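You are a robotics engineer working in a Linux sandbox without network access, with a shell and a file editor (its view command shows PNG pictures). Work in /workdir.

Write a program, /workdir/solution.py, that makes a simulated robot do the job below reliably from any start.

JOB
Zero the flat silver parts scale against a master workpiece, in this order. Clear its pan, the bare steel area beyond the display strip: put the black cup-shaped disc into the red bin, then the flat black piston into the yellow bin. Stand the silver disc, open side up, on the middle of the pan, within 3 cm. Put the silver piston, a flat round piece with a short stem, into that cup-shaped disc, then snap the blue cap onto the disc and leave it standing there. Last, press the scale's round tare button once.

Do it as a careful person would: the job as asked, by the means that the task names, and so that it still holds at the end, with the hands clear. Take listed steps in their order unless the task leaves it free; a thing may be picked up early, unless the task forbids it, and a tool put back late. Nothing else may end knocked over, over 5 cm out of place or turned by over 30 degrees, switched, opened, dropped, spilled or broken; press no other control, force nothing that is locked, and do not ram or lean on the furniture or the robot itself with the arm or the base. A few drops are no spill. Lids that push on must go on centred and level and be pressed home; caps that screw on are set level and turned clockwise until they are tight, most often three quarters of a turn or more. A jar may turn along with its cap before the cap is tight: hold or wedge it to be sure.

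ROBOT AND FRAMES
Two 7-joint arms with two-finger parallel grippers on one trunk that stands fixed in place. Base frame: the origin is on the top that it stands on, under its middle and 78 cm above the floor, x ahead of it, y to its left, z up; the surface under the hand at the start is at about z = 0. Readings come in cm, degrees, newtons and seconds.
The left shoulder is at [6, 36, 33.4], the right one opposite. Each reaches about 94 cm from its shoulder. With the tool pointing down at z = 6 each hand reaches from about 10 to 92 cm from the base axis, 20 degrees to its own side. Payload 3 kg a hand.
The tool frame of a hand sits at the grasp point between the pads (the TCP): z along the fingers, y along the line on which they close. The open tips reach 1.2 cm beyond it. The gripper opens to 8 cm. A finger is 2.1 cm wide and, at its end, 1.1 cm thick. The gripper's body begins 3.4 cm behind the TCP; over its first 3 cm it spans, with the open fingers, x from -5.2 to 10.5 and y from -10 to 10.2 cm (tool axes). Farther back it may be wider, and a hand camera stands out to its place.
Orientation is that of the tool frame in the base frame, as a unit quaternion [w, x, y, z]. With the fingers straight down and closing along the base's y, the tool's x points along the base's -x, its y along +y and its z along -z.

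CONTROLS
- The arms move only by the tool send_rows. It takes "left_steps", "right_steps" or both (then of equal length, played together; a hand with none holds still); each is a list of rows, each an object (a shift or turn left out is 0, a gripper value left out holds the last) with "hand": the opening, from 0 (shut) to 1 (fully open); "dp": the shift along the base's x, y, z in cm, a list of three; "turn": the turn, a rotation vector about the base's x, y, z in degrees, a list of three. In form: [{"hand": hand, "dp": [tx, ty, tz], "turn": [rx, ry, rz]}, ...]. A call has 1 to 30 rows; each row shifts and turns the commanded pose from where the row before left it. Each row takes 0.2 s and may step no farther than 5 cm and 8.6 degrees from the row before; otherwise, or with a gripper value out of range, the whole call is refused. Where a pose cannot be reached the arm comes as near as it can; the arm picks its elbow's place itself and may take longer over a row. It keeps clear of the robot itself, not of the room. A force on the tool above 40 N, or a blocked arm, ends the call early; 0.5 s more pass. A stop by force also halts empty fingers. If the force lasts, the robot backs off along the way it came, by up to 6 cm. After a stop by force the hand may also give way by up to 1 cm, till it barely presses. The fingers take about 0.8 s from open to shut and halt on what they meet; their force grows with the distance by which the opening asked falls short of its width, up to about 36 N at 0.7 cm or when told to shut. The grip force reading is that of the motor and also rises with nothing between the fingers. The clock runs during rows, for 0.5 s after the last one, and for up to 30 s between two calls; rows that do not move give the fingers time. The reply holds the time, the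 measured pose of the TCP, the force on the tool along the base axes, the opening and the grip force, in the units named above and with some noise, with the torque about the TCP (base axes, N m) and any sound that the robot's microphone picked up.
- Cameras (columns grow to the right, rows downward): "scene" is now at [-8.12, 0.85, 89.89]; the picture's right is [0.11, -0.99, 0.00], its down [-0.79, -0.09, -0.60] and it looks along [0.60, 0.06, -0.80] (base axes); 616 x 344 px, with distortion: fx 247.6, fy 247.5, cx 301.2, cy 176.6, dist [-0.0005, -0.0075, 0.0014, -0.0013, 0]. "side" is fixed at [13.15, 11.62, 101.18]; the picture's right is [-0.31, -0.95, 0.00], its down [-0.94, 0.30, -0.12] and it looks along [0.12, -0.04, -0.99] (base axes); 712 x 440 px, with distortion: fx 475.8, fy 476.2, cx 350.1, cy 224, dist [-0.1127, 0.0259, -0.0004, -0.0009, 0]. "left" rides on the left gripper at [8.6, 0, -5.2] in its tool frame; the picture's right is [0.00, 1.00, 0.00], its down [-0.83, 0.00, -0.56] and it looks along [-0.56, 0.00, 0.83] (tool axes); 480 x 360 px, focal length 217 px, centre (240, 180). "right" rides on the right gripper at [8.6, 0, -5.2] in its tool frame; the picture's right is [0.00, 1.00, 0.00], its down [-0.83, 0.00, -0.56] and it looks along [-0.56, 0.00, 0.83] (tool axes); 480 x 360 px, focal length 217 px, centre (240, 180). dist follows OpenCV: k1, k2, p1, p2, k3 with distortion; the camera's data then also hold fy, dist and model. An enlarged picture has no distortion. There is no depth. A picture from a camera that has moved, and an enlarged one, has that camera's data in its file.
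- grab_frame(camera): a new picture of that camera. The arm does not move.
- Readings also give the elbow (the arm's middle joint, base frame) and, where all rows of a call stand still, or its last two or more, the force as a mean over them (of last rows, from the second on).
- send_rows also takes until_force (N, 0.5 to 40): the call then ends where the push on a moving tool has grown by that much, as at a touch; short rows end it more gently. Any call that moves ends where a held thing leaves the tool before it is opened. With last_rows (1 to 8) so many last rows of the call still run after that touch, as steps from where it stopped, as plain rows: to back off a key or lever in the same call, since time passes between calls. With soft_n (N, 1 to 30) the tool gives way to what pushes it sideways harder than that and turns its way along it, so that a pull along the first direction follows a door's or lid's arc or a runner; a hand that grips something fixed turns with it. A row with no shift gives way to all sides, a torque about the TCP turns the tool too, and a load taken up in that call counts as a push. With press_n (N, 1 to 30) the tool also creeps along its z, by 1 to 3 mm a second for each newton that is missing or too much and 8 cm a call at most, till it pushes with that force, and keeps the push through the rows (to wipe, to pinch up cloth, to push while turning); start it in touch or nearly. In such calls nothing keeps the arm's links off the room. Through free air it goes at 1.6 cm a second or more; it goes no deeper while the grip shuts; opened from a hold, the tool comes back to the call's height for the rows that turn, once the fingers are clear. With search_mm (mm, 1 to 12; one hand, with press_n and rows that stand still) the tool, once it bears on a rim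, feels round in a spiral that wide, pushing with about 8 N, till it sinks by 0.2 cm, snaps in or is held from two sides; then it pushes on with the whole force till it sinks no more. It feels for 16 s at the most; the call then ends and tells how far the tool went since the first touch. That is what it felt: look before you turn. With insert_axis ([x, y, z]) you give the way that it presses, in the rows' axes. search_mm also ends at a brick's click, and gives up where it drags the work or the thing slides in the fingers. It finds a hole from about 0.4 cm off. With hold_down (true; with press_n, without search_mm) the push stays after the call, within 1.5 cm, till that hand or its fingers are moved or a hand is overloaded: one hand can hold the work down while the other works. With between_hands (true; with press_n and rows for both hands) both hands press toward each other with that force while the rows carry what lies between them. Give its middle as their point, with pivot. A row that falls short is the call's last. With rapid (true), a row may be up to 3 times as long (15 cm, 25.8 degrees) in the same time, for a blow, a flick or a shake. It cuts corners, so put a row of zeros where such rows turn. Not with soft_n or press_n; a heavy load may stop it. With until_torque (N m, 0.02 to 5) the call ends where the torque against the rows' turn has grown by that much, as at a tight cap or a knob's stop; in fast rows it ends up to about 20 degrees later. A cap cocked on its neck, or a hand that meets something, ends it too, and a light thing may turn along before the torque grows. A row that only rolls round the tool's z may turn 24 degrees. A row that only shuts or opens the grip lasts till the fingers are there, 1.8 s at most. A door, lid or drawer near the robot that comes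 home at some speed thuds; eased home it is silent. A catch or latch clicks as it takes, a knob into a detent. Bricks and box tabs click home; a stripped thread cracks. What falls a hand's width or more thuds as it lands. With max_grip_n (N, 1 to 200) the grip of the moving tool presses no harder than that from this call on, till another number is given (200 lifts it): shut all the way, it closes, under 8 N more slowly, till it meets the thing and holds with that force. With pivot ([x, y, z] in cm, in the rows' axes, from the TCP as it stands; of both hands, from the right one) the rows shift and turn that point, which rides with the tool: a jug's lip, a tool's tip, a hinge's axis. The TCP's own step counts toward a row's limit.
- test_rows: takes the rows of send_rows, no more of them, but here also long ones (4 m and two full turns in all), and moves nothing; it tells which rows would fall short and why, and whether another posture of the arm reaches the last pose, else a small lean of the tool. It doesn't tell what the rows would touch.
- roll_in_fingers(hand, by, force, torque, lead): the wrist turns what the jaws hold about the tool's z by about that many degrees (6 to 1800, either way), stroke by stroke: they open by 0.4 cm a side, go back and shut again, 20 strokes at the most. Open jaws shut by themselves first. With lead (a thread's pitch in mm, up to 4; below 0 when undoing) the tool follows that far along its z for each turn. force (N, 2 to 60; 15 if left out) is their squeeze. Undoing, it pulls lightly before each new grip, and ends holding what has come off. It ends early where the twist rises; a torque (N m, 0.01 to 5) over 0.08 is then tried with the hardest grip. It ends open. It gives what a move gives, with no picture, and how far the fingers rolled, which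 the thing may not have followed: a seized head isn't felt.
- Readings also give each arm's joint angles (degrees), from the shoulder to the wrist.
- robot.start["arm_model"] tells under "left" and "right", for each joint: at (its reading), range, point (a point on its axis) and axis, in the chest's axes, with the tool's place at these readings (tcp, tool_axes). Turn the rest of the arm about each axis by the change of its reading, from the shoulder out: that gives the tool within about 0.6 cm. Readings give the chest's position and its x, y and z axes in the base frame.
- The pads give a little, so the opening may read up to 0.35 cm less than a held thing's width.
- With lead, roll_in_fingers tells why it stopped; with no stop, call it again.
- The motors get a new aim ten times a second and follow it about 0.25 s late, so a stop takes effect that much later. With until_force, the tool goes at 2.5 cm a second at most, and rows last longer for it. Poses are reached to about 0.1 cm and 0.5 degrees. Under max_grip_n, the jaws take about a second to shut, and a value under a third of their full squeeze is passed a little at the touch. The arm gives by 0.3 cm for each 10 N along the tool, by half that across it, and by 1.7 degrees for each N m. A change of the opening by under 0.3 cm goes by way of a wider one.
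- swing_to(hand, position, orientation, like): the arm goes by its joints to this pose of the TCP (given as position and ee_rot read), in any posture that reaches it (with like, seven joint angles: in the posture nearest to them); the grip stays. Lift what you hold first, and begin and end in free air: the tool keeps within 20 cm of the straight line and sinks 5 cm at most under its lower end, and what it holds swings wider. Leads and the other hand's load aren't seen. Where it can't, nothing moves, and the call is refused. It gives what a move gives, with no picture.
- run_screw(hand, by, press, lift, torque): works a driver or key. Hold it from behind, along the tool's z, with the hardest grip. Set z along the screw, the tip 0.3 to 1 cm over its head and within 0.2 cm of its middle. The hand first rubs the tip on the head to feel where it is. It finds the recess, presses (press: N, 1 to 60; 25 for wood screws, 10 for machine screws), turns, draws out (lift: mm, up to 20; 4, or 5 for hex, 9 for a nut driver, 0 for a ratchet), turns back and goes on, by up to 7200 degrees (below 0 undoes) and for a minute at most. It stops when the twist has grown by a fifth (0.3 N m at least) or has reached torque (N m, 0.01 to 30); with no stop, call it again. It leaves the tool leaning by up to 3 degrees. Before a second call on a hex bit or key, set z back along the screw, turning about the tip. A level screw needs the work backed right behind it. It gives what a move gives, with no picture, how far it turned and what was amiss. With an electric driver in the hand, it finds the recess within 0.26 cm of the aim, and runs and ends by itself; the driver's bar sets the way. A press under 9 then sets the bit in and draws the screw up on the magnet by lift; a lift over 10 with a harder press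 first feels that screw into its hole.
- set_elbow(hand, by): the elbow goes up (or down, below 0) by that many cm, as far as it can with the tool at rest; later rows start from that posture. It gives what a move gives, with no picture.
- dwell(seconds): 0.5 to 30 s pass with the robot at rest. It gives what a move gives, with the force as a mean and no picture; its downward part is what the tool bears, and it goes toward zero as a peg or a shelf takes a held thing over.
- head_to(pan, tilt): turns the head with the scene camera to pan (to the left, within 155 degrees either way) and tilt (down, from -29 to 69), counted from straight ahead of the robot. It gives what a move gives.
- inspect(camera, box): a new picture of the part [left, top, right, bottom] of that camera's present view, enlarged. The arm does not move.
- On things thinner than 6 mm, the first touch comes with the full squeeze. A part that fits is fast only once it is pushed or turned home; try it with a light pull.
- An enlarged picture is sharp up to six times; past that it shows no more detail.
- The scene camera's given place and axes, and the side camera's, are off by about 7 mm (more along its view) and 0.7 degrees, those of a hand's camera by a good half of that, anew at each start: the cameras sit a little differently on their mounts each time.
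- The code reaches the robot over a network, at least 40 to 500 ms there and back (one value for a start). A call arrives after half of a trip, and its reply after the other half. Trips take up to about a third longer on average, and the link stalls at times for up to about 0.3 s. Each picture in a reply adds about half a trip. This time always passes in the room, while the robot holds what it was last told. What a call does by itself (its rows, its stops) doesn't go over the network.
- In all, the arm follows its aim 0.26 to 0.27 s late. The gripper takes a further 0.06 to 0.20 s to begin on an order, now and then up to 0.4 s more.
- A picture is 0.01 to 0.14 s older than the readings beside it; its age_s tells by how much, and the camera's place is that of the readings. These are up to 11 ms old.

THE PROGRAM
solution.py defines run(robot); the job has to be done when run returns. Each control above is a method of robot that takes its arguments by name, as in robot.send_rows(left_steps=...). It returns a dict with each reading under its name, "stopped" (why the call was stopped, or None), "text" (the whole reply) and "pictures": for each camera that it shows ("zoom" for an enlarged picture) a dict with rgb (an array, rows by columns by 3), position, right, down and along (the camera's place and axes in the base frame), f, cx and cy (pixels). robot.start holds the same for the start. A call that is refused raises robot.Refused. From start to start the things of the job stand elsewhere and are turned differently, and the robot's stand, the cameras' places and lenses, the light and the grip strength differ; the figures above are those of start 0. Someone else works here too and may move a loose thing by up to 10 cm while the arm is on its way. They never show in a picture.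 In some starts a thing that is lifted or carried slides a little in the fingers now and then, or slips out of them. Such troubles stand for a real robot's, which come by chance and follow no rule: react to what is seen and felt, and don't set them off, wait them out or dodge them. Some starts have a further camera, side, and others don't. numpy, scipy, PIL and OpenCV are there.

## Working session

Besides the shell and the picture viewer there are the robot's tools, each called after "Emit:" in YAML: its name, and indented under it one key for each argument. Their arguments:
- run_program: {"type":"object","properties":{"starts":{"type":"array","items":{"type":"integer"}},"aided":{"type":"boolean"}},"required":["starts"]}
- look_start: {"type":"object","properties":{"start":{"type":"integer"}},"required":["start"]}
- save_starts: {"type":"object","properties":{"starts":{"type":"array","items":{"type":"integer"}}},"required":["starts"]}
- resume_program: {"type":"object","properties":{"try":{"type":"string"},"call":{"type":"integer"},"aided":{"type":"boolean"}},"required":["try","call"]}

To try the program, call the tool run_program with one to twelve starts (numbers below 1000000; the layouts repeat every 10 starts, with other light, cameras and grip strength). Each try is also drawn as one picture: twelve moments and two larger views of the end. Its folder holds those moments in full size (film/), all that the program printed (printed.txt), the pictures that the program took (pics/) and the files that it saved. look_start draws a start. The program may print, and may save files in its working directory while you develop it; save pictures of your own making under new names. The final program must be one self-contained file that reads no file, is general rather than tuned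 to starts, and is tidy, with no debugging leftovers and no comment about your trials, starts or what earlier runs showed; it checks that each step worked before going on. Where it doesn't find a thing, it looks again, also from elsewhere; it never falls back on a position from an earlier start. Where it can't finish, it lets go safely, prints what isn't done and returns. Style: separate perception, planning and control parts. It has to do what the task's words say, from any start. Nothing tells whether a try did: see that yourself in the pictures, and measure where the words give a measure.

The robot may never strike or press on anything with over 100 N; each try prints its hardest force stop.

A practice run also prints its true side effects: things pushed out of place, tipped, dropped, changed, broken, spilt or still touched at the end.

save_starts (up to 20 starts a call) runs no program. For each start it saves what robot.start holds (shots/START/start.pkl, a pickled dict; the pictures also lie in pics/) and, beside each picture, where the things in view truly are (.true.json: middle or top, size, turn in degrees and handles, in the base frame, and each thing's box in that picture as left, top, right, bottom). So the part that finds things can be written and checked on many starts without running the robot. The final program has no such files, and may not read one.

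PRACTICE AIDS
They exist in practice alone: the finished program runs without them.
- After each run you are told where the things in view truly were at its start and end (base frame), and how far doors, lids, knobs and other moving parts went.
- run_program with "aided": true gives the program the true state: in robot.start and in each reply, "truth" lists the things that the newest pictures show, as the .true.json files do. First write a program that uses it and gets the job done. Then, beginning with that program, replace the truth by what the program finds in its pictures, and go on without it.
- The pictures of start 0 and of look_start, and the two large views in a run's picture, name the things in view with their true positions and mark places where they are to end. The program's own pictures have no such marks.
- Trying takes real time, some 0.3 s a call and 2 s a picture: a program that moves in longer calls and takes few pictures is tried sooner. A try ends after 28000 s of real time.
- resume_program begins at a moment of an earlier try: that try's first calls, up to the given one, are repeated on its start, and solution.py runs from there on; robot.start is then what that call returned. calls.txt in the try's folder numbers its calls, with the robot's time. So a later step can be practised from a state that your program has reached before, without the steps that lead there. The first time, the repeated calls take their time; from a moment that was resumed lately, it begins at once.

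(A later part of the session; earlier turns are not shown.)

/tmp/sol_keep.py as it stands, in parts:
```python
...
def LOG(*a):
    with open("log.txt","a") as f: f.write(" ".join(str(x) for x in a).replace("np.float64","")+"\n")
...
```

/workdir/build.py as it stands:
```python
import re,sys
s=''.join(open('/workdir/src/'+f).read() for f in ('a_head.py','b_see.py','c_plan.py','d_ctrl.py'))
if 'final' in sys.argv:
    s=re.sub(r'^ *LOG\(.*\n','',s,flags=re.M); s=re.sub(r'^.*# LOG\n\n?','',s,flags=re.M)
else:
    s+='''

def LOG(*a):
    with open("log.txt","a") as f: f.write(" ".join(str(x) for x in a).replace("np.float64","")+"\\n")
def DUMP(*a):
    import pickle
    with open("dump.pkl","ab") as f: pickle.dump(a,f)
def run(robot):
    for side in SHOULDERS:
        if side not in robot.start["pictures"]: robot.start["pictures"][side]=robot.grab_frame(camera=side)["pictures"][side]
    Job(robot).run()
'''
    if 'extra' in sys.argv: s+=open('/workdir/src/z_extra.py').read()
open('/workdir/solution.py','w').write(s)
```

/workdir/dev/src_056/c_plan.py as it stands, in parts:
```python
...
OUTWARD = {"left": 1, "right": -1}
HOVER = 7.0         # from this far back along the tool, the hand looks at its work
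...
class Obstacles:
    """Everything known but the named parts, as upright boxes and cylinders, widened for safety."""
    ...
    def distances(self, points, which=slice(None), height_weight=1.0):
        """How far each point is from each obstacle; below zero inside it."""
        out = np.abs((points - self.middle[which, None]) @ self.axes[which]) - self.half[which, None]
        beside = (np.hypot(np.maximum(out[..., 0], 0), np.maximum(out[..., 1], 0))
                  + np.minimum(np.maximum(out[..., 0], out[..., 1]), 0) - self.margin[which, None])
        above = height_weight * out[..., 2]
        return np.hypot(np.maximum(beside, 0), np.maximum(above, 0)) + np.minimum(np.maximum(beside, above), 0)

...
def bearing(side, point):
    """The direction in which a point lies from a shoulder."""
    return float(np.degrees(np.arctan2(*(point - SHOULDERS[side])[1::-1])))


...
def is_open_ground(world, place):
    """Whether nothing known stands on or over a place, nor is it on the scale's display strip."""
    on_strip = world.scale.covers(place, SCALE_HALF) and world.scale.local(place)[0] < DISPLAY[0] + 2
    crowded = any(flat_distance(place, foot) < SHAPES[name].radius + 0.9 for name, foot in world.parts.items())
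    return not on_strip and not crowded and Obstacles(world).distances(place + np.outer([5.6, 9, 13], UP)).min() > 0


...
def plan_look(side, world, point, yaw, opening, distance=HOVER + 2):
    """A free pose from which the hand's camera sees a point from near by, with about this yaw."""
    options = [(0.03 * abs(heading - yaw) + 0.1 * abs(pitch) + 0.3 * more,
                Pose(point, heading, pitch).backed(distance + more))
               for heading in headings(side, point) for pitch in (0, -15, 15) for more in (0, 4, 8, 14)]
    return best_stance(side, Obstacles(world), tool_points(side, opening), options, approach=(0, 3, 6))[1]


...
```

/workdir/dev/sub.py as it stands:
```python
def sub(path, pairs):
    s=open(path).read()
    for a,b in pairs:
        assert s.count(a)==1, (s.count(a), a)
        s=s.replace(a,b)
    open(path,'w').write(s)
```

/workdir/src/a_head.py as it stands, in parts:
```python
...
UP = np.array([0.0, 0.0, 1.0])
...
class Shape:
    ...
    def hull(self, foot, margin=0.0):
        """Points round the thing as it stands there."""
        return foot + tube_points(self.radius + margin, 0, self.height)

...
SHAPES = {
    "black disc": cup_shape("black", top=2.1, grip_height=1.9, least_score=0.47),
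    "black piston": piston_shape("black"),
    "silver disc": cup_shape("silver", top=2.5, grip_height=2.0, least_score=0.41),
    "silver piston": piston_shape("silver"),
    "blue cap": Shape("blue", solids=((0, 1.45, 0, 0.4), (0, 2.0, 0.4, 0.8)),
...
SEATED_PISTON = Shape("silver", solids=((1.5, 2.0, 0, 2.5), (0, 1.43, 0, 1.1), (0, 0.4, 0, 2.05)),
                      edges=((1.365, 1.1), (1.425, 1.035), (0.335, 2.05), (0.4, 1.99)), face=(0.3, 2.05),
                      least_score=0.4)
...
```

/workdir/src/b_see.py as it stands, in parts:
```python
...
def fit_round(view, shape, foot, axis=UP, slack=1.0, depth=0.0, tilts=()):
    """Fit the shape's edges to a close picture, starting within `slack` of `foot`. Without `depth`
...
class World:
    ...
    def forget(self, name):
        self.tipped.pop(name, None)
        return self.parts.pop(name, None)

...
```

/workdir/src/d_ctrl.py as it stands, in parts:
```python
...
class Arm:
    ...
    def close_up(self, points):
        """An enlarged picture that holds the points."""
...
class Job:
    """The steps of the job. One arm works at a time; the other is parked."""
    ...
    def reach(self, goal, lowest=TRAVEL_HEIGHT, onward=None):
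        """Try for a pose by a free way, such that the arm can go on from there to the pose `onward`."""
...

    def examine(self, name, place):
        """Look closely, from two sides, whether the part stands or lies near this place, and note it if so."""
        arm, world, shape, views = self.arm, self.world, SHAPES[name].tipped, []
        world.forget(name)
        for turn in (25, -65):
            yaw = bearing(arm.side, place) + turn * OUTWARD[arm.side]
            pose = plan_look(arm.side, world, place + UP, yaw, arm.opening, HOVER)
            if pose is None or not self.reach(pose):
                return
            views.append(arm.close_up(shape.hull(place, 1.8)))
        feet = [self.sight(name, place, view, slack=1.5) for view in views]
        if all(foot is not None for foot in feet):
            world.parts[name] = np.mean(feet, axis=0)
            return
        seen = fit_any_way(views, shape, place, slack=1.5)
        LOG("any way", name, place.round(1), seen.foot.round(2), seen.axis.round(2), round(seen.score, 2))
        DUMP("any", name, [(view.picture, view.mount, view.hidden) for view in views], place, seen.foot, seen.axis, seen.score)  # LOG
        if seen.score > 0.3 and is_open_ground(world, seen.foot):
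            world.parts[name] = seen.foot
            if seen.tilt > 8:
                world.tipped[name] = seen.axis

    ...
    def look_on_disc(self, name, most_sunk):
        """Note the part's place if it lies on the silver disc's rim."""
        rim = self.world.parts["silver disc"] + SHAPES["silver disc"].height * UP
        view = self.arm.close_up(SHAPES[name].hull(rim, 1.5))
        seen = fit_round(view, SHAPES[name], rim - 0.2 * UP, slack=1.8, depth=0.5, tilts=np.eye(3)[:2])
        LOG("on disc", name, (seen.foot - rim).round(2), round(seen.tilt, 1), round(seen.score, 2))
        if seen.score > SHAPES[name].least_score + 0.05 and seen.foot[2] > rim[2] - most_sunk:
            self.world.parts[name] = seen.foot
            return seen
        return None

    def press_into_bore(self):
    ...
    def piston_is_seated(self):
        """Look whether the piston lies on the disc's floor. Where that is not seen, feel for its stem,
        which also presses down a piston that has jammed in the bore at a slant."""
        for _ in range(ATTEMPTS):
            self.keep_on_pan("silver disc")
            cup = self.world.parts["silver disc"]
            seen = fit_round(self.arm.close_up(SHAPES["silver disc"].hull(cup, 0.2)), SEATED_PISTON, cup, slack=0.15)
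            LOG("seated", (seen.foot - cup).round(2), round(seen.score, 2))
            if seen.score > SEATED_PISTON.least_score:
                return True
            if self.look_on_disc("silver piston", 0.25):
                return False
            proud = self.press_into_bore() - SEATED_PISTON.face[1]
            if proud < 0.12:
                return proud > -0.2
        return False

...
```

View /tmp/m102.png

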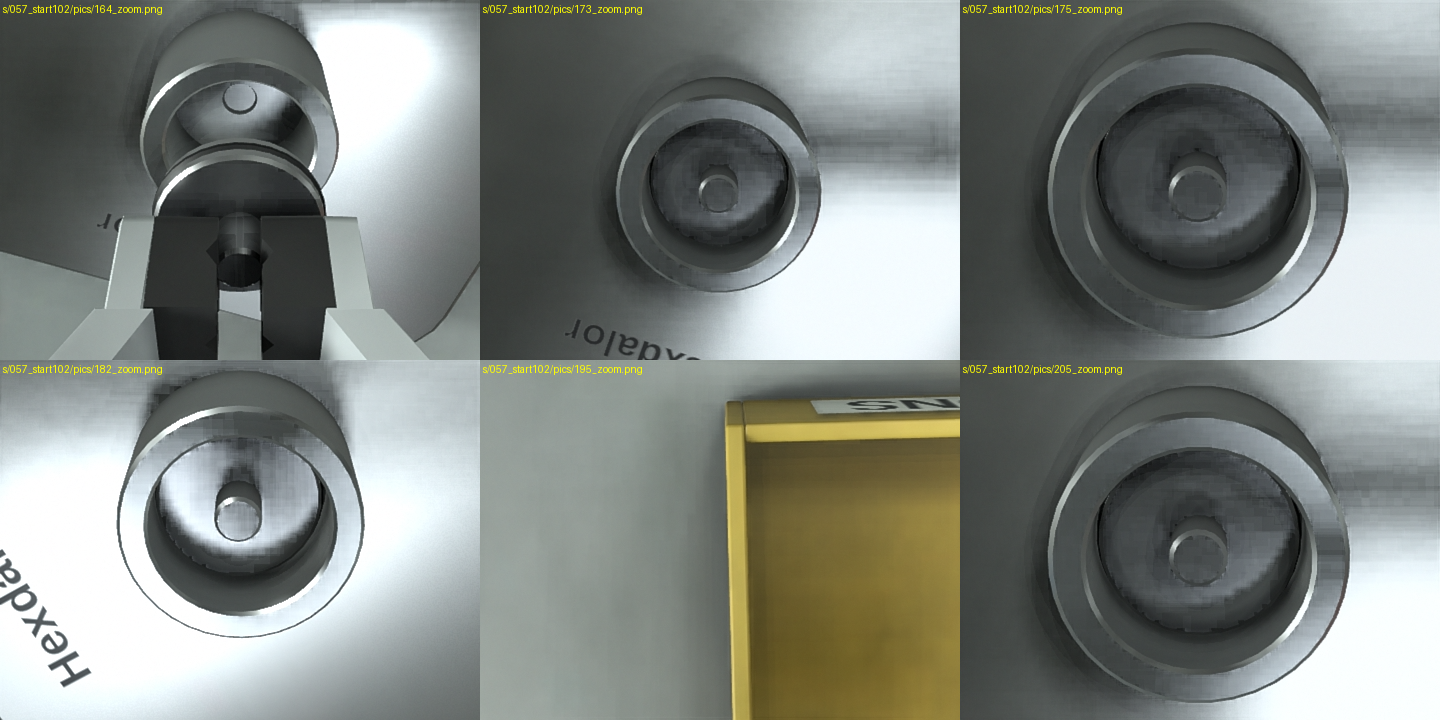

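```bash
cd /workdir && grep -H -E "^on disc silver piston|^poked" runs/0[3-5]*/log.txt | cut -c6-130; echo; grep -h "^seated" runs/04[5-9]*/log.txt runs/05*/log.txt | awk '{print $NF}' | sort -n | tr '\n' ' '; echo; grep -H "^any way" runs/04[0-9]*/log.txt runs/05*/log.txt | cut -c6-150
```

```text
037_start10/log.txt:on disc silver piston [-0.47 -0.02  0.13] 0.7 0.29
037_start10/log.txt:poked 1.44 [0.4, 0.3, -0.8]
037_start15/log.txt:on disc silver piston [-0.34 -0.05  0.17] 3.1 0.33
037_start15/log.txt:poked 3.26 [0.0, 1.2, 4.4]
037_start15/log.txt:on disc silver piston [-0.22 -0.46  0.48] 6.2 0.42
037_start15/log.txt:poked 3.25 [-0.7, 1.0, 4.3]
037_start15/log.txt:on disc silver piston [-0.22 -0.43  0.43] 6.0 0.42
037_start15/log.txt:poked 3.23 [0.3, -0.5, 5.5]
037_start15/log.txt:on disc silver piston [-0.32 -0.67  0.72] 2.3 0.39
037_start15/log.txt:poked 3.23 [1.2, -0.4, 3.3]
037_start15/log.txt:on disc silver piston [-0.31 -0.65  0.68] 2.4 0.4
037_start15/log.txt:poked 3.17 [-0.2, -0.1, 2.2]
037_start15/log.txt:on disc silver piston [-0.23 -0.47  0.48] 5.7 0.38
037_start15/log.txt:poked 2.76 [0.6, 0.2, 6.3]
037_start15/log.txt:on disc silver piston [-0.16 -0.01 -0.11] 1.1 0.43
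037_start15/log.txt:poked 2.55 [-1.7, 0.2, 3.2]
037_start15/log.txt:on disc silver piston [-0.24 -0.49  0.56] 6.8 0.41
037_start15/log.txt:poked 2.53 [0.1, -0.2, 4.1]
037_start15/log.txt:on disc silver piston [-0.29 -0.55  0.64] 9.3 0.41
037_start15/log.txt:poked 2.5 [-0.3, -1.6, 5.2]
037_start15/log.txt:on disc silver piston [ 0.16  0.83 -1.58] 15.5 0.4
037_start15/log.txt:poked 2.52 [-0.2, -1.0, 7.0]
037_start15/log.txt:on disc silver piston [-0.25 -0.5   0.52] 5.8 0.39
037_start15/log.txt:poked 2.47 [0.3, 0.1, 1.9]
037_start15/log.txt:on disc silver piston [-0.27 -0.53  0.64] 9.6 0.41
037_start15/log.txt:poked 2.41 [0.2, 0.3, 0.4]
037_start15/log.txt:on disc silver piston [-0.25 -0.01  0.06] 2.7 0.44
037_start15/log.txt:poked 2.39 [0.4, -0.1, -0.8]
037_start15/log.txt:on disc silver piston [-0.28 -0.52  0.53] 1.0 0.37
037_start15/log.txt:poked 2.45 [1.1, 1.4, 1.4]
037_start15/log.txt:on disc silver piston [-0.27 -0.53  0.61] 9.2 0.42
037_start15/log.txt:poked 2.53 [0.3, -0.2, -0.7]
037_start15/log.txt:on disc silver piston [-0.34 -0.67  0.75] 3.3 0.38
037_start15/log.txt:poked 2.46 [-0.1, -0.2, 4.6]
037_start15/log.txt:on disc silver piston [-0.23 -0.43  0.42] 5.9 0.41
037_start15/log.txt:poked 2.44 [-0.6, -0.1, 0.0]
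037_start15/log.txt:on disc silver piston [-0.3  -0.55  0.64] 9.0 0.44
037_start15/log.txt:poked 2.34 [-0.6, 0.6, 3.2]
037_start15/log.txt:on disc silver piston [-0.31 -0.02  0.14] 3.1 0.45
037_start15/log.txt:poked 2.43 [-0.7, -0.4, 3.0]
037_start15/log.txt:on disc silver piston [ 0.14  0.66 -1.22] 24.5 0.46
037_start15/log.txt:poked 2.4 [-0.5, 0.2, 4.1]
037_start15/log.txt:on disc silver piston [ 0.12  0.59 -1.16] 19.8 0.43
037_start15/log.txt:poked 2.33 [-0.4, 0.4, 1.1]
037_start15/log.txt:on disc silver piston [ 0.13  0.57 -1.04] 25.5 0.43
037_start15/log.txt:poked 2.33 [0.2, -2.9, 25.6]
037_start15/log.txt:on disc silver piston [-0.23 -0.45  0.47] 5.8 0.44
037_start15/log.txt:poked 2.46 [1.2, -0.7, 5.6]
037_start15/log.txt:on disc silver piston [-0.02  0.34 -0.87] 2.0 0.39
037_start15/log.txt:poked 2.38 [0.0, -1.7, 3.9]
037_start15/log.txt:on disc silver piston [-0.06  0.25 -0.7 ] 3.6 0.41
037_start15/log.txt:poked 2.34 [3.0, -0.9, 26.1]
037_start17/log.txt:on disc silver piston [ 1.32  1.24 -0.14] 0.9 0.77
039_start11/log.txt:on disc silver piston [-0.49 -0.41  0.5 ] 0.6 0.36
039_start11/log.txt:poked 1.41 [-0.4, 0.0, 0.3]
040_start17/log.txt:on disc silver piston [-0.16 -0.39  0.11] 1.0 0.35
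040_start17/log.txt:poked 1.43 [0.2, -0.5, 0.0]
040_start19/log.txt:on disc silver piston [ 0.01 -0.14  0.03] 4.8 0.47
043_start12/log.txt:on disc silver piston [-0.   -0.16  0.06] 3.0 0.43
043_start12/log.txt:poked 1.36 [0.5, -0.1, 0.3]
043_start12/log.txt:on disc silver piston [0.37 0.41 0.52] 8.6 0.32
043_start12/log.txt:poked 1.43 [-0.8, -0.2, 0.2]
043_start12/log.txt:on disc silver piston [0.41 0.44 0.49] 2.2 0.3
043_start12/log.txt:poked 1.36 [-0.8, -0.3, 0.3]
043_start17/log.txt:on disc silver piston [-0.57  0.2   0.36] 5.2 0.31
043_start17/log.txt:poked 1.4 [-0.3, -0.5, -0.3]
044_start10/log.txt:on disc silver piston [-0.23 -0.52  0.34] 3.3 0.31
044_start10/log.txt:poked 1.45 [-0.7, 0.3, -0.7]
044_start15/log.txt:on disc silver piston [-0.35 -0.46  0.54] 5.3 0.34
044_start15/log.txt:poked 1.43 [0.2, 1.0, 1.1]
045_start78/log.txt:on disc silver piston [-0.45 -0.    0.13] 1.3 0.32
045_start78/log.txt:poked 1.41 [0.4, 0.8, -0.4]
046_start93/log.txt:on disc silver piston [-0.5  -0.1   0.21] 1.4 0.3
046_start93/log.txt:poked 1.36 [-0.1, 0.4, -0.5]
057_start102/log.txt:on disc silver piston [-0.12 -0.03  0.1 ] 12.5 0.5

0.25 0.26 0.37 0.48 0.49 0.49 0.51 0.51 0.51 0.52 0.53 0.53 0.54 0.54 0.54 0.54 0.54 0.55 0.55 0.55 0.56 0.56 0.56 0.57 0.57 0.57 0.57 0.57 0.57 0.58 0.58 0.58 0.58 0.59 0.59 0.59 0.59 0.59 0.6 0.6 0.6 0.6 0.6 0.6 0.6 0.6 0.61 0.61 0.61 0.62 0.62 0.62 0.63 0.63 0.63 0.63 0.64 0.64 0.64 0.65 0.65 0.65 0.65 0.65 0.65 0.65 0.66 0.67 0.67 0.67 0.68 0.7 
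040_start10/log.txt:any way black disc [38.2 16.4  1.8] [36.4 15.6  1.8] [0.77 0.01 0.63] 0.31 1.43
040_start10/log.txt:any way black disc [30.7 -0.   0. ] [30.98  0.32  0.  ] [-0.   -0.5   0.87] 0.7 0.04
040_start10/log.txt:any way black piston [70.  -7.4  0. ] [70.6 -5.8 -0. ] [ 0.26 -0.3   0.92] 0.13 0.13
040_start10/log.txt:any way black piston [72.4  0.3  0. ] [73.85 -0.1  -0.  ] [0.04 1.   0.01] 0.38 0.58
040_start10/log.txt:any way black piston [ 74.6 -11.6   0. ] [ 74.28 -11.01   0.  ] [ 0.56  0.6  -0.57] 0.12 0.72
040_start10/log.txt:any way silver disc [22.3 25.   0. ] [22.53 24.48  0.  ] [-0.26 -0.97  0.  ] 0.42 0.04
040_start10/log.txt:any way silver disc [ 54.8 -19.6   0. ] [ 54.18 -19.89   0.  ] [-0.03 -1.    0.06] 0.47 0.25
040_start10/log.txt:any way silver disc [38.5  3.   1.8] [39.71  5.65  1.8 ] [-0.79  0.   -0.61] 0.59 0.4
040_start10/log.txt:any way silver disc [ 49.  -22.9   0. ] [ 49.09 -22.88  -0.  ] [0.04 0.99 0.14] 0.42 0.27
040_start10/log.txt:any way silver disc [53.7 50.6  0. ] [54.44 49.02  0.  ] [-0.87 -0.18 -0.45] 0.19 0.47
040_start10/log.txt:any way silver disc [22.8 24.1  0. ] [22.25 24.04  0.  ] [-0.27 -0.96  0.06] 0.54 0.75
040_start10/log.txt:any way silver disc [22.2 25.9  0. ] [21.94 25.81 -0.  ] [-0.  0. -1.] 0.54 0.02
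040_start10/log.txt:any way silver disc [20.1 23.4  0. ] [19.28 23.24  0.  ] [-0.09  1.    0.  ] 0.46 0.01
040_start10/log.txt:any way silver disc [18.3 23.1  0. ] [19.27 23.26  0.  ] [-0.09  1.    0.  ] 0.56 0.07
040_start10/log.txt:any way silver disc [18.4 23.8  0. ] [19.23 23.75  0.  ] [0.   1.   0.01] 0.58 0.03
040_start10/log.txt:any way silver disc [19.6 24.7  0. ] [19.07 24.27  0.  ] [0.   1.   0.01] 0.55 0.02
040_start10/log.txt:any way silver disc [18.6 24.6  0. ] [18.97 24.56 -0.  ] [0.01 1.   0.01] 0.56 0.05
040_start10/log.txt:any way silver disc [18.3 24.9  0. ] [18.87 24.83  0.  ] [0.   1.   0.01] 0.52 0.09
040_start10/log.txt:any way silver disc [18.4 25.1  0. ] [18.86 25.09 -0.  ] [0.02 1.   0.01] 0.52 0.02
040_start10/log.txt:any way silver disc [17.8 23.4  0. ] [18.36 23.4   0.  ] [0.03 1.   0.01] 0.58 0.05
040_start17/log.txt:any way black disc [ 37.8 -12.4   0. ] [ 37.71 -12.3   -0.  ] [-0.01  0.   -1.  ] 0.68 0.08
040_start17/log.txt:any way black piston [ 38.1 -11.    0. ] [ 38.13 -10.77   0.  ] [-0.6  -0.09  0.8 ] 0.52 0.33
040_start17/log.txt:any way silver piston [39.4 11.   0. ] [39.28 10.93 -0.  ] [ 0.02  0.68 -0.74] 0.71 0.04
040_start17/log.txt:any way silver piston [39.4  7.3  1.8] [39.48  7.31  1.8 ] [ 0.12  0.67 -0.73] 0.72 0.09
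040_start17/log.txt:any way silver piston [39.3  7.7  1.8] [39.23  7.8   1.8 ] [-0.02  0.69 -0.72] 0.61 0.27
040_start17/log.txt:any way silver piston [32.7  6.5  1.8] [32.83  6.57  1.8 ] [-0.56  0.39 -0.74] 0.55 0.05
040_start17/log.txt:any way silver piston [34.5  7.4  1.8] [34.44  7.74  1.8 ] [-0.17  0.66 -0.73] 0.62 0.0
040_start19/log.txt:any way silver disc [26.7  2.8  0. ] [27.12  2.52  0.  ] [-0.08 -1.    0.05] 0.58 0.03
040_start19/log.txt:any way silver disc [24.8  6.2  0. ] [24.28  5.86  0.  ] [ 0.03  0.01 -1.  ] 0.61 0.13
040_start19/log.txt:any way silver disc [23.5  6.8  0. ] [23.03  7.42  0.  ] [-0.9  -0.44 -0.  ] 0.41 0.1
040_start19/log.txt:any way silver disc [23.6  6.7  0. ] [23.04  7.44 -0.  ] [-0.9  -0.44 -0.  ] 0.41 0.11
040_start19/log.txt:any way silver disc [ 54.3 -10.7   0. ] [55.18 -8.9  -0.  ] [0.02 0.99 0.14] 0.43 0.86
040_start19/log.txt:any way silver disc [24.2 47.3  0. ] [24.17 46.92  0.  ] [ 0.13  0.02 -0.99] 0.64 1.5
040_start19/log.txt:any way silver disc [23.6  6.5  0. ] [23.03  7.44  0.  ] [-0.9  -0.44 -0.  ] 0.43 0.1
040_start19/log.txt:any way silver piston [26.   3.1  0. ] [26.02  2.89  0.  ] [-0.01 -0.03 -1.  ] 0.67 0.08
040_start19/log.txt:any way silver piston [29.   5.6  0. ] [29.03  5.54 -0.  ] [-0.66  0.07  0.74] 0.63 0.03
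043_start10/log.txt:any way black piston [70.1 -7.2  0. ] [70.11 -5.98  0.  ] [ 1.   -0.06 -0.07] 0.16
043_start10/log.txt:any way black piston [72.4  0.4  0. ] [71.18  0.21  0.  ] [0.01 1.   0.01] 0.16
043_start10/log.txt:any way black piston [27.  -0.2  0. ] [27.1 -0.2  0. ] [0.46 0.36 0.81] 0.27
043_start10/log.txt:any way black piston [ 48.4 -21.9   0. ] [ 47.22 -21.87   0.  ] [0.1  0.99 0.05] 0.21
043_start12/log.txt:any way black disc [19.4 11.5  0. ] [19.18 11.35  0.  ] [ 0.01 -0.01 -1.  ] 0.61
043_start12/log.txt:any way black piston [61.9 -5.5  0. ] [60.73 -4.53  0.  ] [-0.    1.    0.05] 0.17
043_start12/log.txt:any way black piston [ 66.6 -20.5   0. ] [ 64.52 -20.78   0.  ] [-0.9   0.28 -0.32] 0.02
043_start12/log.txt:any way black piston [62.1 -6.   0. ] [60.68 -5.77  0.  ] [ 1.    0.08 -0.  ] 0.11
043_start12/log.txt:any way silver disc [22.9  5.3  0. ] [22.62  4.88  0.  ] [-0.    0.56  0.83] 0.61
043_start12/log.txt:any way silver piston [20.4  6.7  0. ] [20.43  6.74  0.  ] [-0.02 -0.02 -1.  ] 0.65
043_start12/log.txt:any way silver piston [26.4 -1.   1.8] [26.36 -0.9   1.8 ] [-0.66 -0.23 -0.71] 0.61
043_start12/log.txt:any way silver piston [23.7 -1.4  1.8] [23.86 -1.68  1.8 ] [-0.41  0.3   0.86] 0.56
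043_start12/log.txt:any way silver piston [23.7 -1.6  1.8] [23.85 -1.68  1.8 ] [-0.44  0.27  0.85] 0.55
043_start12/log.txt:any way silver piston [23.7 -1.6  1.8] [23.84 -1.67  1.8 ] [-0.45  0.28  0.85] 0.54
043_start17/log.txt:any way silver disc [ 35.9 -10.7   0. ] [ 34.57 -10.5    0.  ] [ 0.05 -1.   -0.01] 0.53
043_start17/log.txt:any way silver piston [39.7 13.8  0. ] [39.99 14.09  0.  ] [-0.02 -0.7  -0.71] 0.61
043_start19/log.txt:any way black piston [25.8  1.7  0. ] [25.86  1.91  0.  ] [ 0.06  0.62 -0.78] 0.62
043_start19/log.txt:any way silver disc [28.8  4.4  0. ] [29.12  4.78  0.  ] [ 0.46 -0.89 -0.08] 0.37
043_start19/log.txt:any way silver disc [28.6  4.9  0. ] [29.21  4.67  0.  ] [ 0.4  -0.92 -0.  ] 0.37
043_start19/log.txt:any way silver disc [25.1 15.8  0. ] [24.86 15.78  0.  ] [ 0.25 -0.   -0.97] 0.51
043_start19/log.txt:any way silver disc [27.2 14.6  0. ] [27.07 14.45  0.  ] [-0.   -0.02 -1.  ] 0.46
043_start19/log.txt:any way silver disc [48.6 38.4  0. ] [49.62 39.23  0.  ] [ 0.14 -0.78 -0.61] 0.06
043_start19/log.txt:any way silver disc [26.8 11.7  0. ] [27.02 11.07  0.  ] [-0.64 -0.77  0.  ] 0.36
043_start19/log.txt:any way silver disc [ 34.7 -15.5   1.8] [ 32.02 -15.32   1.8 ] [ 0.   -0.95 -0.31] 0.1
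043_start19/log.txt:any way silver disc [27.9 10.8  0. ] [27.02 11.06  0.  ] [-0.63 -0.77 -0.  ] 0.35
043_start19/log.txt:any way silver disc [28.2 10.8  0. ] [27.02 11.08  0.  ] [-0.64 -0.77 -0.01] 0.35
043_start19/log.txt:any way silver disc [ 55.1 -11.    0. ] [56.67 -9.86  0.  ] [0.  1.  0.1] 0.02
043_start19/log.txt:any way silver disc [27.4 10.8  0. ] [27.03 11.07  0.  ] [-0.64 -0.77 -0.01] 0.35
043_start19/log.txt:any way silver disc [50.7 11.8  0. ] [48.59 12.15  0.  ] [ 0.11 -0.91 -0.4 ] 0.0
043_start19/log.txt:any way silver disc [28.1 10.8  0. ] [27.01 11.04  0.  ] [-0.63 -0.78 -0.04] 0.31
043_start19/log.txt:any way silver disc [ 55.2 -10.9   0. ] [56.53 -9.87  0.  ] [0.   0.99 0.1 ] 0.02
043_start19/log.txt:any way silver disc [27.4 10.7  0. ] [27.01 11.09  0.  ] [-0.64 -0.77 -0.01] 0.35
043_start19/log.txt:any way silver disc [50.7 11.8  0. ] [51.02 12.43  0.  ] [ 0.35 -0.85 -0.38] 0.02
044_start10/log.txt:any way black disc [30.4 -0.5  0. ] [30.46 -1.18  0.  ] [-0.03 -1.    0.01] 0.65
044_start10/log.txt:any way black piston [70.2 -6.9  0. ] [70.13 -5.79  0.  ] [ 1.    0.01 -0.03] 0.12
044_start10/log.txt:any way black piston [72.4  0.3  0. ] [7.068e+01 5.000e-02 0.000e+00] [-0.01  1.   -0.01] 0.05
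044_start10/log.txt:any way black piston [25.  -2.4  0. ] [25.02 -2.47  0.  ] [ 0.28  0.6  -0.75] 0.67
044_start10/log.txt:any way silver disc [28.5 26.   0. ] [28.18 25.77  0.  ] [ 0.03 -0.03 -1.  ] 0.5
044_start10/log.txt:any way silver disc [22.  25.1  0. ] [22.12 24.62  0.  ] [-1.   -0.02 -0.03] 0.47
044_start10/log.txt:any way silver disc [20.  28.7  0. ] [21.86 28.53  0.  ] [ 0.01 -0.01  1.  ] 0.56
044_start10/log.txt:any way silver piston [37.  21.1  0. ] [37.6  21.62  0.  ] [-0.08 -0.69 -0.72] 0.54
044_start10/log.txt:any way silver piston [29.7 27.   0. ] [30.05 26.92  0.  ] [0.83 0.55 0.07] 0.49
044_start10/log.txt:any way blue cap [25.9  0.7  0. ] [25.76  0.54  0.  ] [ 0.03 -0.46  0.89] 0.76
044_start12/log.txt:any way black disc [21.7  5.2  0. ] [21.63  5.1   0.  ] [0.   0.49 0.87] 0.65
044_start12/log.txt:any way black piston [62.1 -5.8  0. ] [61.27 -4.22  0.  ] [-0.01  1.    0.06] 0.11
044_start12/log.txt:any way black piston [ 68.  -21.2   0. ] [ 65.99 -20.43   0.  ] [-0.8   0.31 -0.52] 0.02
044_start12/log.txt:any way black piston [28.6  7.8  0. ] [28.48  7.57  0.  ] [ 0.41  0.45 -0.79] 0.56
044_start12/log.txt:any way black piston [62.4 -5.6  0. ] [64.15 -4.54  0.  ] [-0.02  1.    0.03] 0.11
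044_start12/log.txt:any way black piston [61.4 -5.6  0. ] [62.01 -4.34  0.  ] [ 0.05 -1.   -0.03] 0.16
044_start12/log.txt:any way black piston [29.8  8.4  0. ] [29.79  8.75  0.  ] [ 0.74 -0.67  0.07] 0.44
044_start12/log.txt:any way black piston [62.3 -5.4  0. ] [60.52 -4.69  0.  ] [0.   1.   0.03] 0.09
044_start12/log.txt:any way black piston [62.2 -5.9  0. ] [62.61 -4.21  0.  ] [0.01 1.   0.07] 0.31
044_start12/log.txt:any way black piston [61.3 -5.5  0. ] [60.64 -4.67  0.  ] [0.06 1.   0.07] 0.16
044_start12/log.txt:any way black piston [43.2 19.4  0. ] [43.83 19.46  0.  ] [0.03 0.92 0.38] 0.02
044_start12/log.txt:any way black piston [ 39.1 -29.5   0. ] [ 39.25 -29.15   0.  ] [0.39 0.92 0.  ] 0.42
044_start12/log.txt:any way black piston [ 46.9 -34.2   0. ] [ 47.54 -36.78   0.  ] [-0.73 -0.68  0.01] 0.25
044_start12/log.txt:any way black piston [ 39.6 -29.1   0. ] [ 39.45 -29.25   0.  ] [0.34 0.94 0.01] 0.49
044_start12/log.txt:any way black piston [ 47.  -34.3   0. ] [ 47.49 -36.95   0.  ] [-0.74 -0.68 -0.  ] 0.27
044_start12/log.txt:any way black piston [ 39.6 -29.1   0. ] [ 39.42 -29.21   0.  ] [0.34 0.94 0.01] 0.48
044_start15/log.txt:any way black piston [ 65.6 -26.1   0. ] [ 65.09 -24.35   0.  ] [-0.99  0.01 -0.14] 0.07
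044_start15/log.txt:any way silver disc [32.7  8.9  0. ] [33.16  8.82  0.  ] [ 0.1  -0.99 -0.01] 0.36
044_start15/log.txt:any way silver disc [31.   2.4  1.8] [31.13  3.03  1.8 ] [ 0.01 -0.   -1.  ] 0.48
044_start15/log.txt:any way silver disc [31.2  1.6  1.8] [31.7   1.85  1.8 ] [-0.34 -0.94 -0.01] 0.51
044_start15/log.txt:any way silver piston [25.6  8.4  0. ] [25.72  8.68  0.  ] [ 0.68  0.22 -0.7 ] 0.56
044_start15/log.txt:any way silver piston [24.8  2.3  1.8] [24.79  2.22  1.8 ] [ 0.07 -1.   -0.07] 0.4
044_start19/log.txt:any way black piston [ 65.6 -30.1   0. ] [ 64.46 -30.4    0.  ] [-0.86  0.   -0.5 ] 0.19
044_start19/log.txt:any way black piston [26.   5.6  0. ] [26.19  5.77  0.  ] [-0.08 -1.    0.05] 0.56
044_start19/log.txt:any way black piston [ 65.2 -12.2   0. ] [ 65.21 -10.81   0.  ] [-0.68  0.07 -0.73] 0.2
044_start19/log.txt:any way black piston [ 38.1 -39.8   0. ] [ 38.15 -39.34   0.  ] [ 0.04 -0.99 -0.1 ] 0.37
044_start19/log.txt:any way black piston [ 45.7 -42.6   0. ] [ 44.53 -40.16   0.  ] [-0.88  0.   -0.48] 0.29
044_start19/log.txt:any way black piston [ 38.1 -39.2   0. ] [ 38.3  -39.01   0.  ] [ 0.32 -0.95 -0.01] 0.45
044_start19/log.txt:any way black piston [ 45.7 -42.6   0. ] [ 45.23 -41.43   0.  ] [-0.01  0.82  0.57] 0.08
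044_start19/log.txt:any way black piston [ 37.9 -39.2   0. ] [ 38.03 -38.93   0.  ] [ 0.16 -0.91  0.38] 0.26
044_start19/log.txt:any way black piston [38.9 20.3  0. ] [37.2 21.7  0. ] [-0.84 -0.17 -0.51] 0.2
044_start19/log.txt:any way black piston [ 38.  -39.3   0. ] [ 38.03 -38.97   0.  ] [ 0.35 -0.94 -0.01] 0.47
044_start19/log.txt:any way black piston [ 45.9 -42.6   0. ] [ 45.27 -41.29   0.  ] [-0.01  0.81  0.58] 0.09
044_start19/log.txt:any way black piston [ 37.9 -39.1   0. ] [ 38.08 -39.06   0.  ] [ 0.35 -0.89 -0.28] 0.32
053_start122/log.txt:any way silver piston [ 33.6 -33.7   0. ] [ 33.93 -32.65   0.  ] [-0.02 -0.97 -0.22] 0.31
053_start122/log.txt:any way silver piston [61.1 -5.5  0. ] [59.81 -4.    0.  ] [-0.   1.   0.1] 0.06
053_start122/log.txt:any way silver piston [ 47.9 -27.5   0. ] [ 48.62 -24.99   0.  ] [-0.67  0.58 -0.46] 0.25
053_start122/log.txt:any way silver piston [42.8 19.8  0. ] [43.13 18.36  0.  ] [-0.   -0.96 -0.3 ] 0.03
053_start122/log.txt:any way silver piston [ 33.7 -33.5   0. ] [ 33.57 -33.99   0.  ] [0.14 0.97 0.18] 0.35
053_start122/log.txt:any way silver piston [ 33.7 -33.6   0. ] [ 32.12 -33.91   0.  ] [ 0.42  0.81 -0.4 ] 0.19
053_start122/log.txt:any way silver piston [35.  15.1  0. ] [33.59 16.52  0.  ] [0.95 0.3  0.1 ] 0.28
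053_start122/log.txt:any way silver piston [61.  -5.5  0. ] [60.06 -5.83  0.  ] [-0.01 -1.    0.09] 0.05
053_start91/log.txt:any way silver piston [ 43.8 -22.6   0. ] [ 43.23 -24.11   0.  ] [ 1.   -0.07  0.07] 0.16
053_start91/log.txt:any way silver piston [70.   0.2  0. ] [69.56  1.65  0.  ] [0.05 0.98 0.18] 0.21
053_start91/log.txt:any way silver piston [ 43.7 -22.6   0. ] [ 43.26 -23.71   0.  ] [ 1.   -0.06  0.08] 0.14
053_start91/log.txt:any way silver piston [ 43.7 -22.7   0. ] [ 43.29 -23.66   0.  ] [ 0.99 -0.06  0.1 ] 0.13
057_start102/log.txt:any way silver piston [ 33.9 -33.5   0. ] [ 33.94 -33.32   0.  ] [0.14 0.99 0.01] 0.36
```

```bash
cd /workdir && echo "seated scores, jammed/empty:"; grep -h "^seated" runs/037_start15/log.txt runs/037_start1[07]/log.txt runs/039_start11/log.txt runs/04[034]*/log.txt | awk '{print $NF}' | tr '\n' ' '; echo; echo "cap:"; grep -h "^on disc blue" runs/0[345]*/log.txt | awk '{print $NF}' | sort -n | head -20 | tr '\n' ' '; grep -H "^poked" runs/0[0-3]*/log.txt | grep -v 037_start15 | cut -c6-100 | head -20
```

```text
seated scores, jammed/empty:
0.12 0.11 0.11 0.11 0.12 0.1 0.12 0.08 0.1 0.1 0.11 0.11 0.13 0.11 0.11 0.09 0.23 0.27 0.1 0.22 0.23 0.19 0.23 0.13 0.12 0.25 0.61 0.17 0.68 0.2 0.62 0.21 0.68 0.26 0.22 0.28 0.28 0.25 0.6 0.2 0.65 0.22 0.68 
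cap:
0.48 0.5 0.5 0.52 0.53 0.54 0.56 0.61 0.62 0.62 0.62 0.62 0.62 0.62 0.63 0.63 0.63 0.65 0.66 0.66 026_start39/log.txt:poked 1.99 [-6.0, 0.6, 22.4]
037_start10/log.txt:poked 1.44 [0.4, 0.3, -0.8]
039_start11/log.txt:poked 1.41 [-0.4, 0.0, 0.3]
```

```bash
cd /workdir && grep -H "^on disc blue" runs/0[345]*/log.txt | awk '$NF<0.6' | cut -c6-120; cat > /tmp/edit.py <<'EOF'
exec(open('dev/sub.py').read())
sub('src/c_plan.py', [
('''Obstacles(world).distances(place + np.outer([5.6, 9, 13], UP)).min() > 0''',
 '''Obstacles(world).distances(place + np.outer([1, 5.6, 9, 13], UP)).min() > 0'''),
])
sub('src/d_ctrl.py', [
('''    def examine(self, name, place):
        """Look closely, from two sides, whether the part stands or lies near this place, and note it if so."""
        arm, world, shape, views = self.arm, self.world, SHAPES[name].tipped, []
        world.forget(name)
        for turn in (25, -65):
            yaw = bearing(arm.side, place) + turn * OUTWARD[arm.side]
            pose = plan_look(arm.side, world, place + UP, yaw, arm.opening, HOVER)
            if pose is None or not self.reach(pose):
                return
            views.append(arm.close_up(shape.hull(place, 1.8)))
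''', '''    def go_round(self, point):
        """Bring the camera to two sides of a point in turn, as far as they can be reached."""
        arm = self.arm
        for turn in (25, -65):
            yaw = bearing(arm.side, point) + turn * OUTWARD[arm.side]
            pose = plan_look(arm.side, self.world, point, yaw, arm.opening, HOVER)
            if pose is not None and self.reach(pose):
                yield pose

    def examine(self, name, place):
        """Look closely, from two sides, whether the part stands or lies near this place, and note it if so."""
        world, shape = self.world, SHAPES[name].tipped
        world.forget(name)
        views = [self.arm.close_up(shape.hull(place, 1.8)) for _ in self.go_round(place + UP)]
        if len(views) < 2:
            return
'''),
('''        if seen.score > SHAPES[name].least_score + 0.05 and seen.foot[2] > rim[2] - most_sunk:
            self.world.parts[name] = seen.foot
            return seen
        return None
''', '''        if seen.score > 0.56 and seen.foot[2] > rim[2] - most_sunk:
            self.world.parts[name] = seen.foot
            return seen
        return None

    def sees_piston_in(self, cup):
        """Whether a picture from here shows the piston down on the floor of the disc at this place."""
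        seen = fit_round(self.arm.close_up(SHAPES["silver disc"].hull(cup, 0.2)), SEATED_PISTON, cup, slack=0.15)
        LOG("seated", (seen.foot - cup).round(2), round(seen.score, 2))
        return seen.score > SEATED_PISTON.least_score
'''),
('''            seen = fit_round(self.arm.close_up(SHAPES["silver disc"].hull(cup, 0.2)), SEATED_PISTON, cup, slack=0.15)
            LOG("seated", (seen.foot - cup).round(2), round(seen.score, 2))
            if seen.score > SEATED_PISTON.least_score:
                return True
''', '''            if self.sees_piston_in(cup) or any(self.sees_piston_in(cup) for _ in self.go_round(cup + 3 * UP)):
                return True
'''),
])
EOF
python /tmp/edit.py; grep -n "outer(\[1" src/c_plan.py | awk '{print length($0)}'
```

```text
037_start10/log.txt:on disc blue cap [ 0.03  0.02 -0.83] 0.5 0.5
037_start17/log.txt:on disc blue cap [-0.    0.03 -0.81] 0.6 0.52
039_start11/log.txt:on disc blue cap [ 0.01  0.01 -0.82] 0.1 0.53
040_start17/log.txt:on disc blue cap [ 0.04  0.01 -0.85] 0.7 0.54
043_start17/log.txt:on disc blue cap [-0.06  0.06 -0.69] 1.0 0.48
044_start10/log.txt:on disc blue cap [-0.06 -0.07 -0.71] 1.0 0.5
044_start15/log.txt:on disc blue cap [ 0.   -0.01 -0.8 ] 0.8 0.56
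123
```

```bash
cd /workdir && cat > src/z_extra.py <<'EOF'

_sees = Job.sees_piston_in
_n = []
def sees_piston_in(self, cup):
    _n.append(1)
    real = _sees(self, cup)
    poke = int(100 * abs(self.arm.robot.start["pictures"]["scene"]["position"][1])) % 2
    return real and len(_n) > (3 if poke else 2)
Job.sees_piston_in = sees_piston_in
Job.put_in_bin_real = Job.put_in_bin
EOF
python build.py extra
```

```text
(no output)
```

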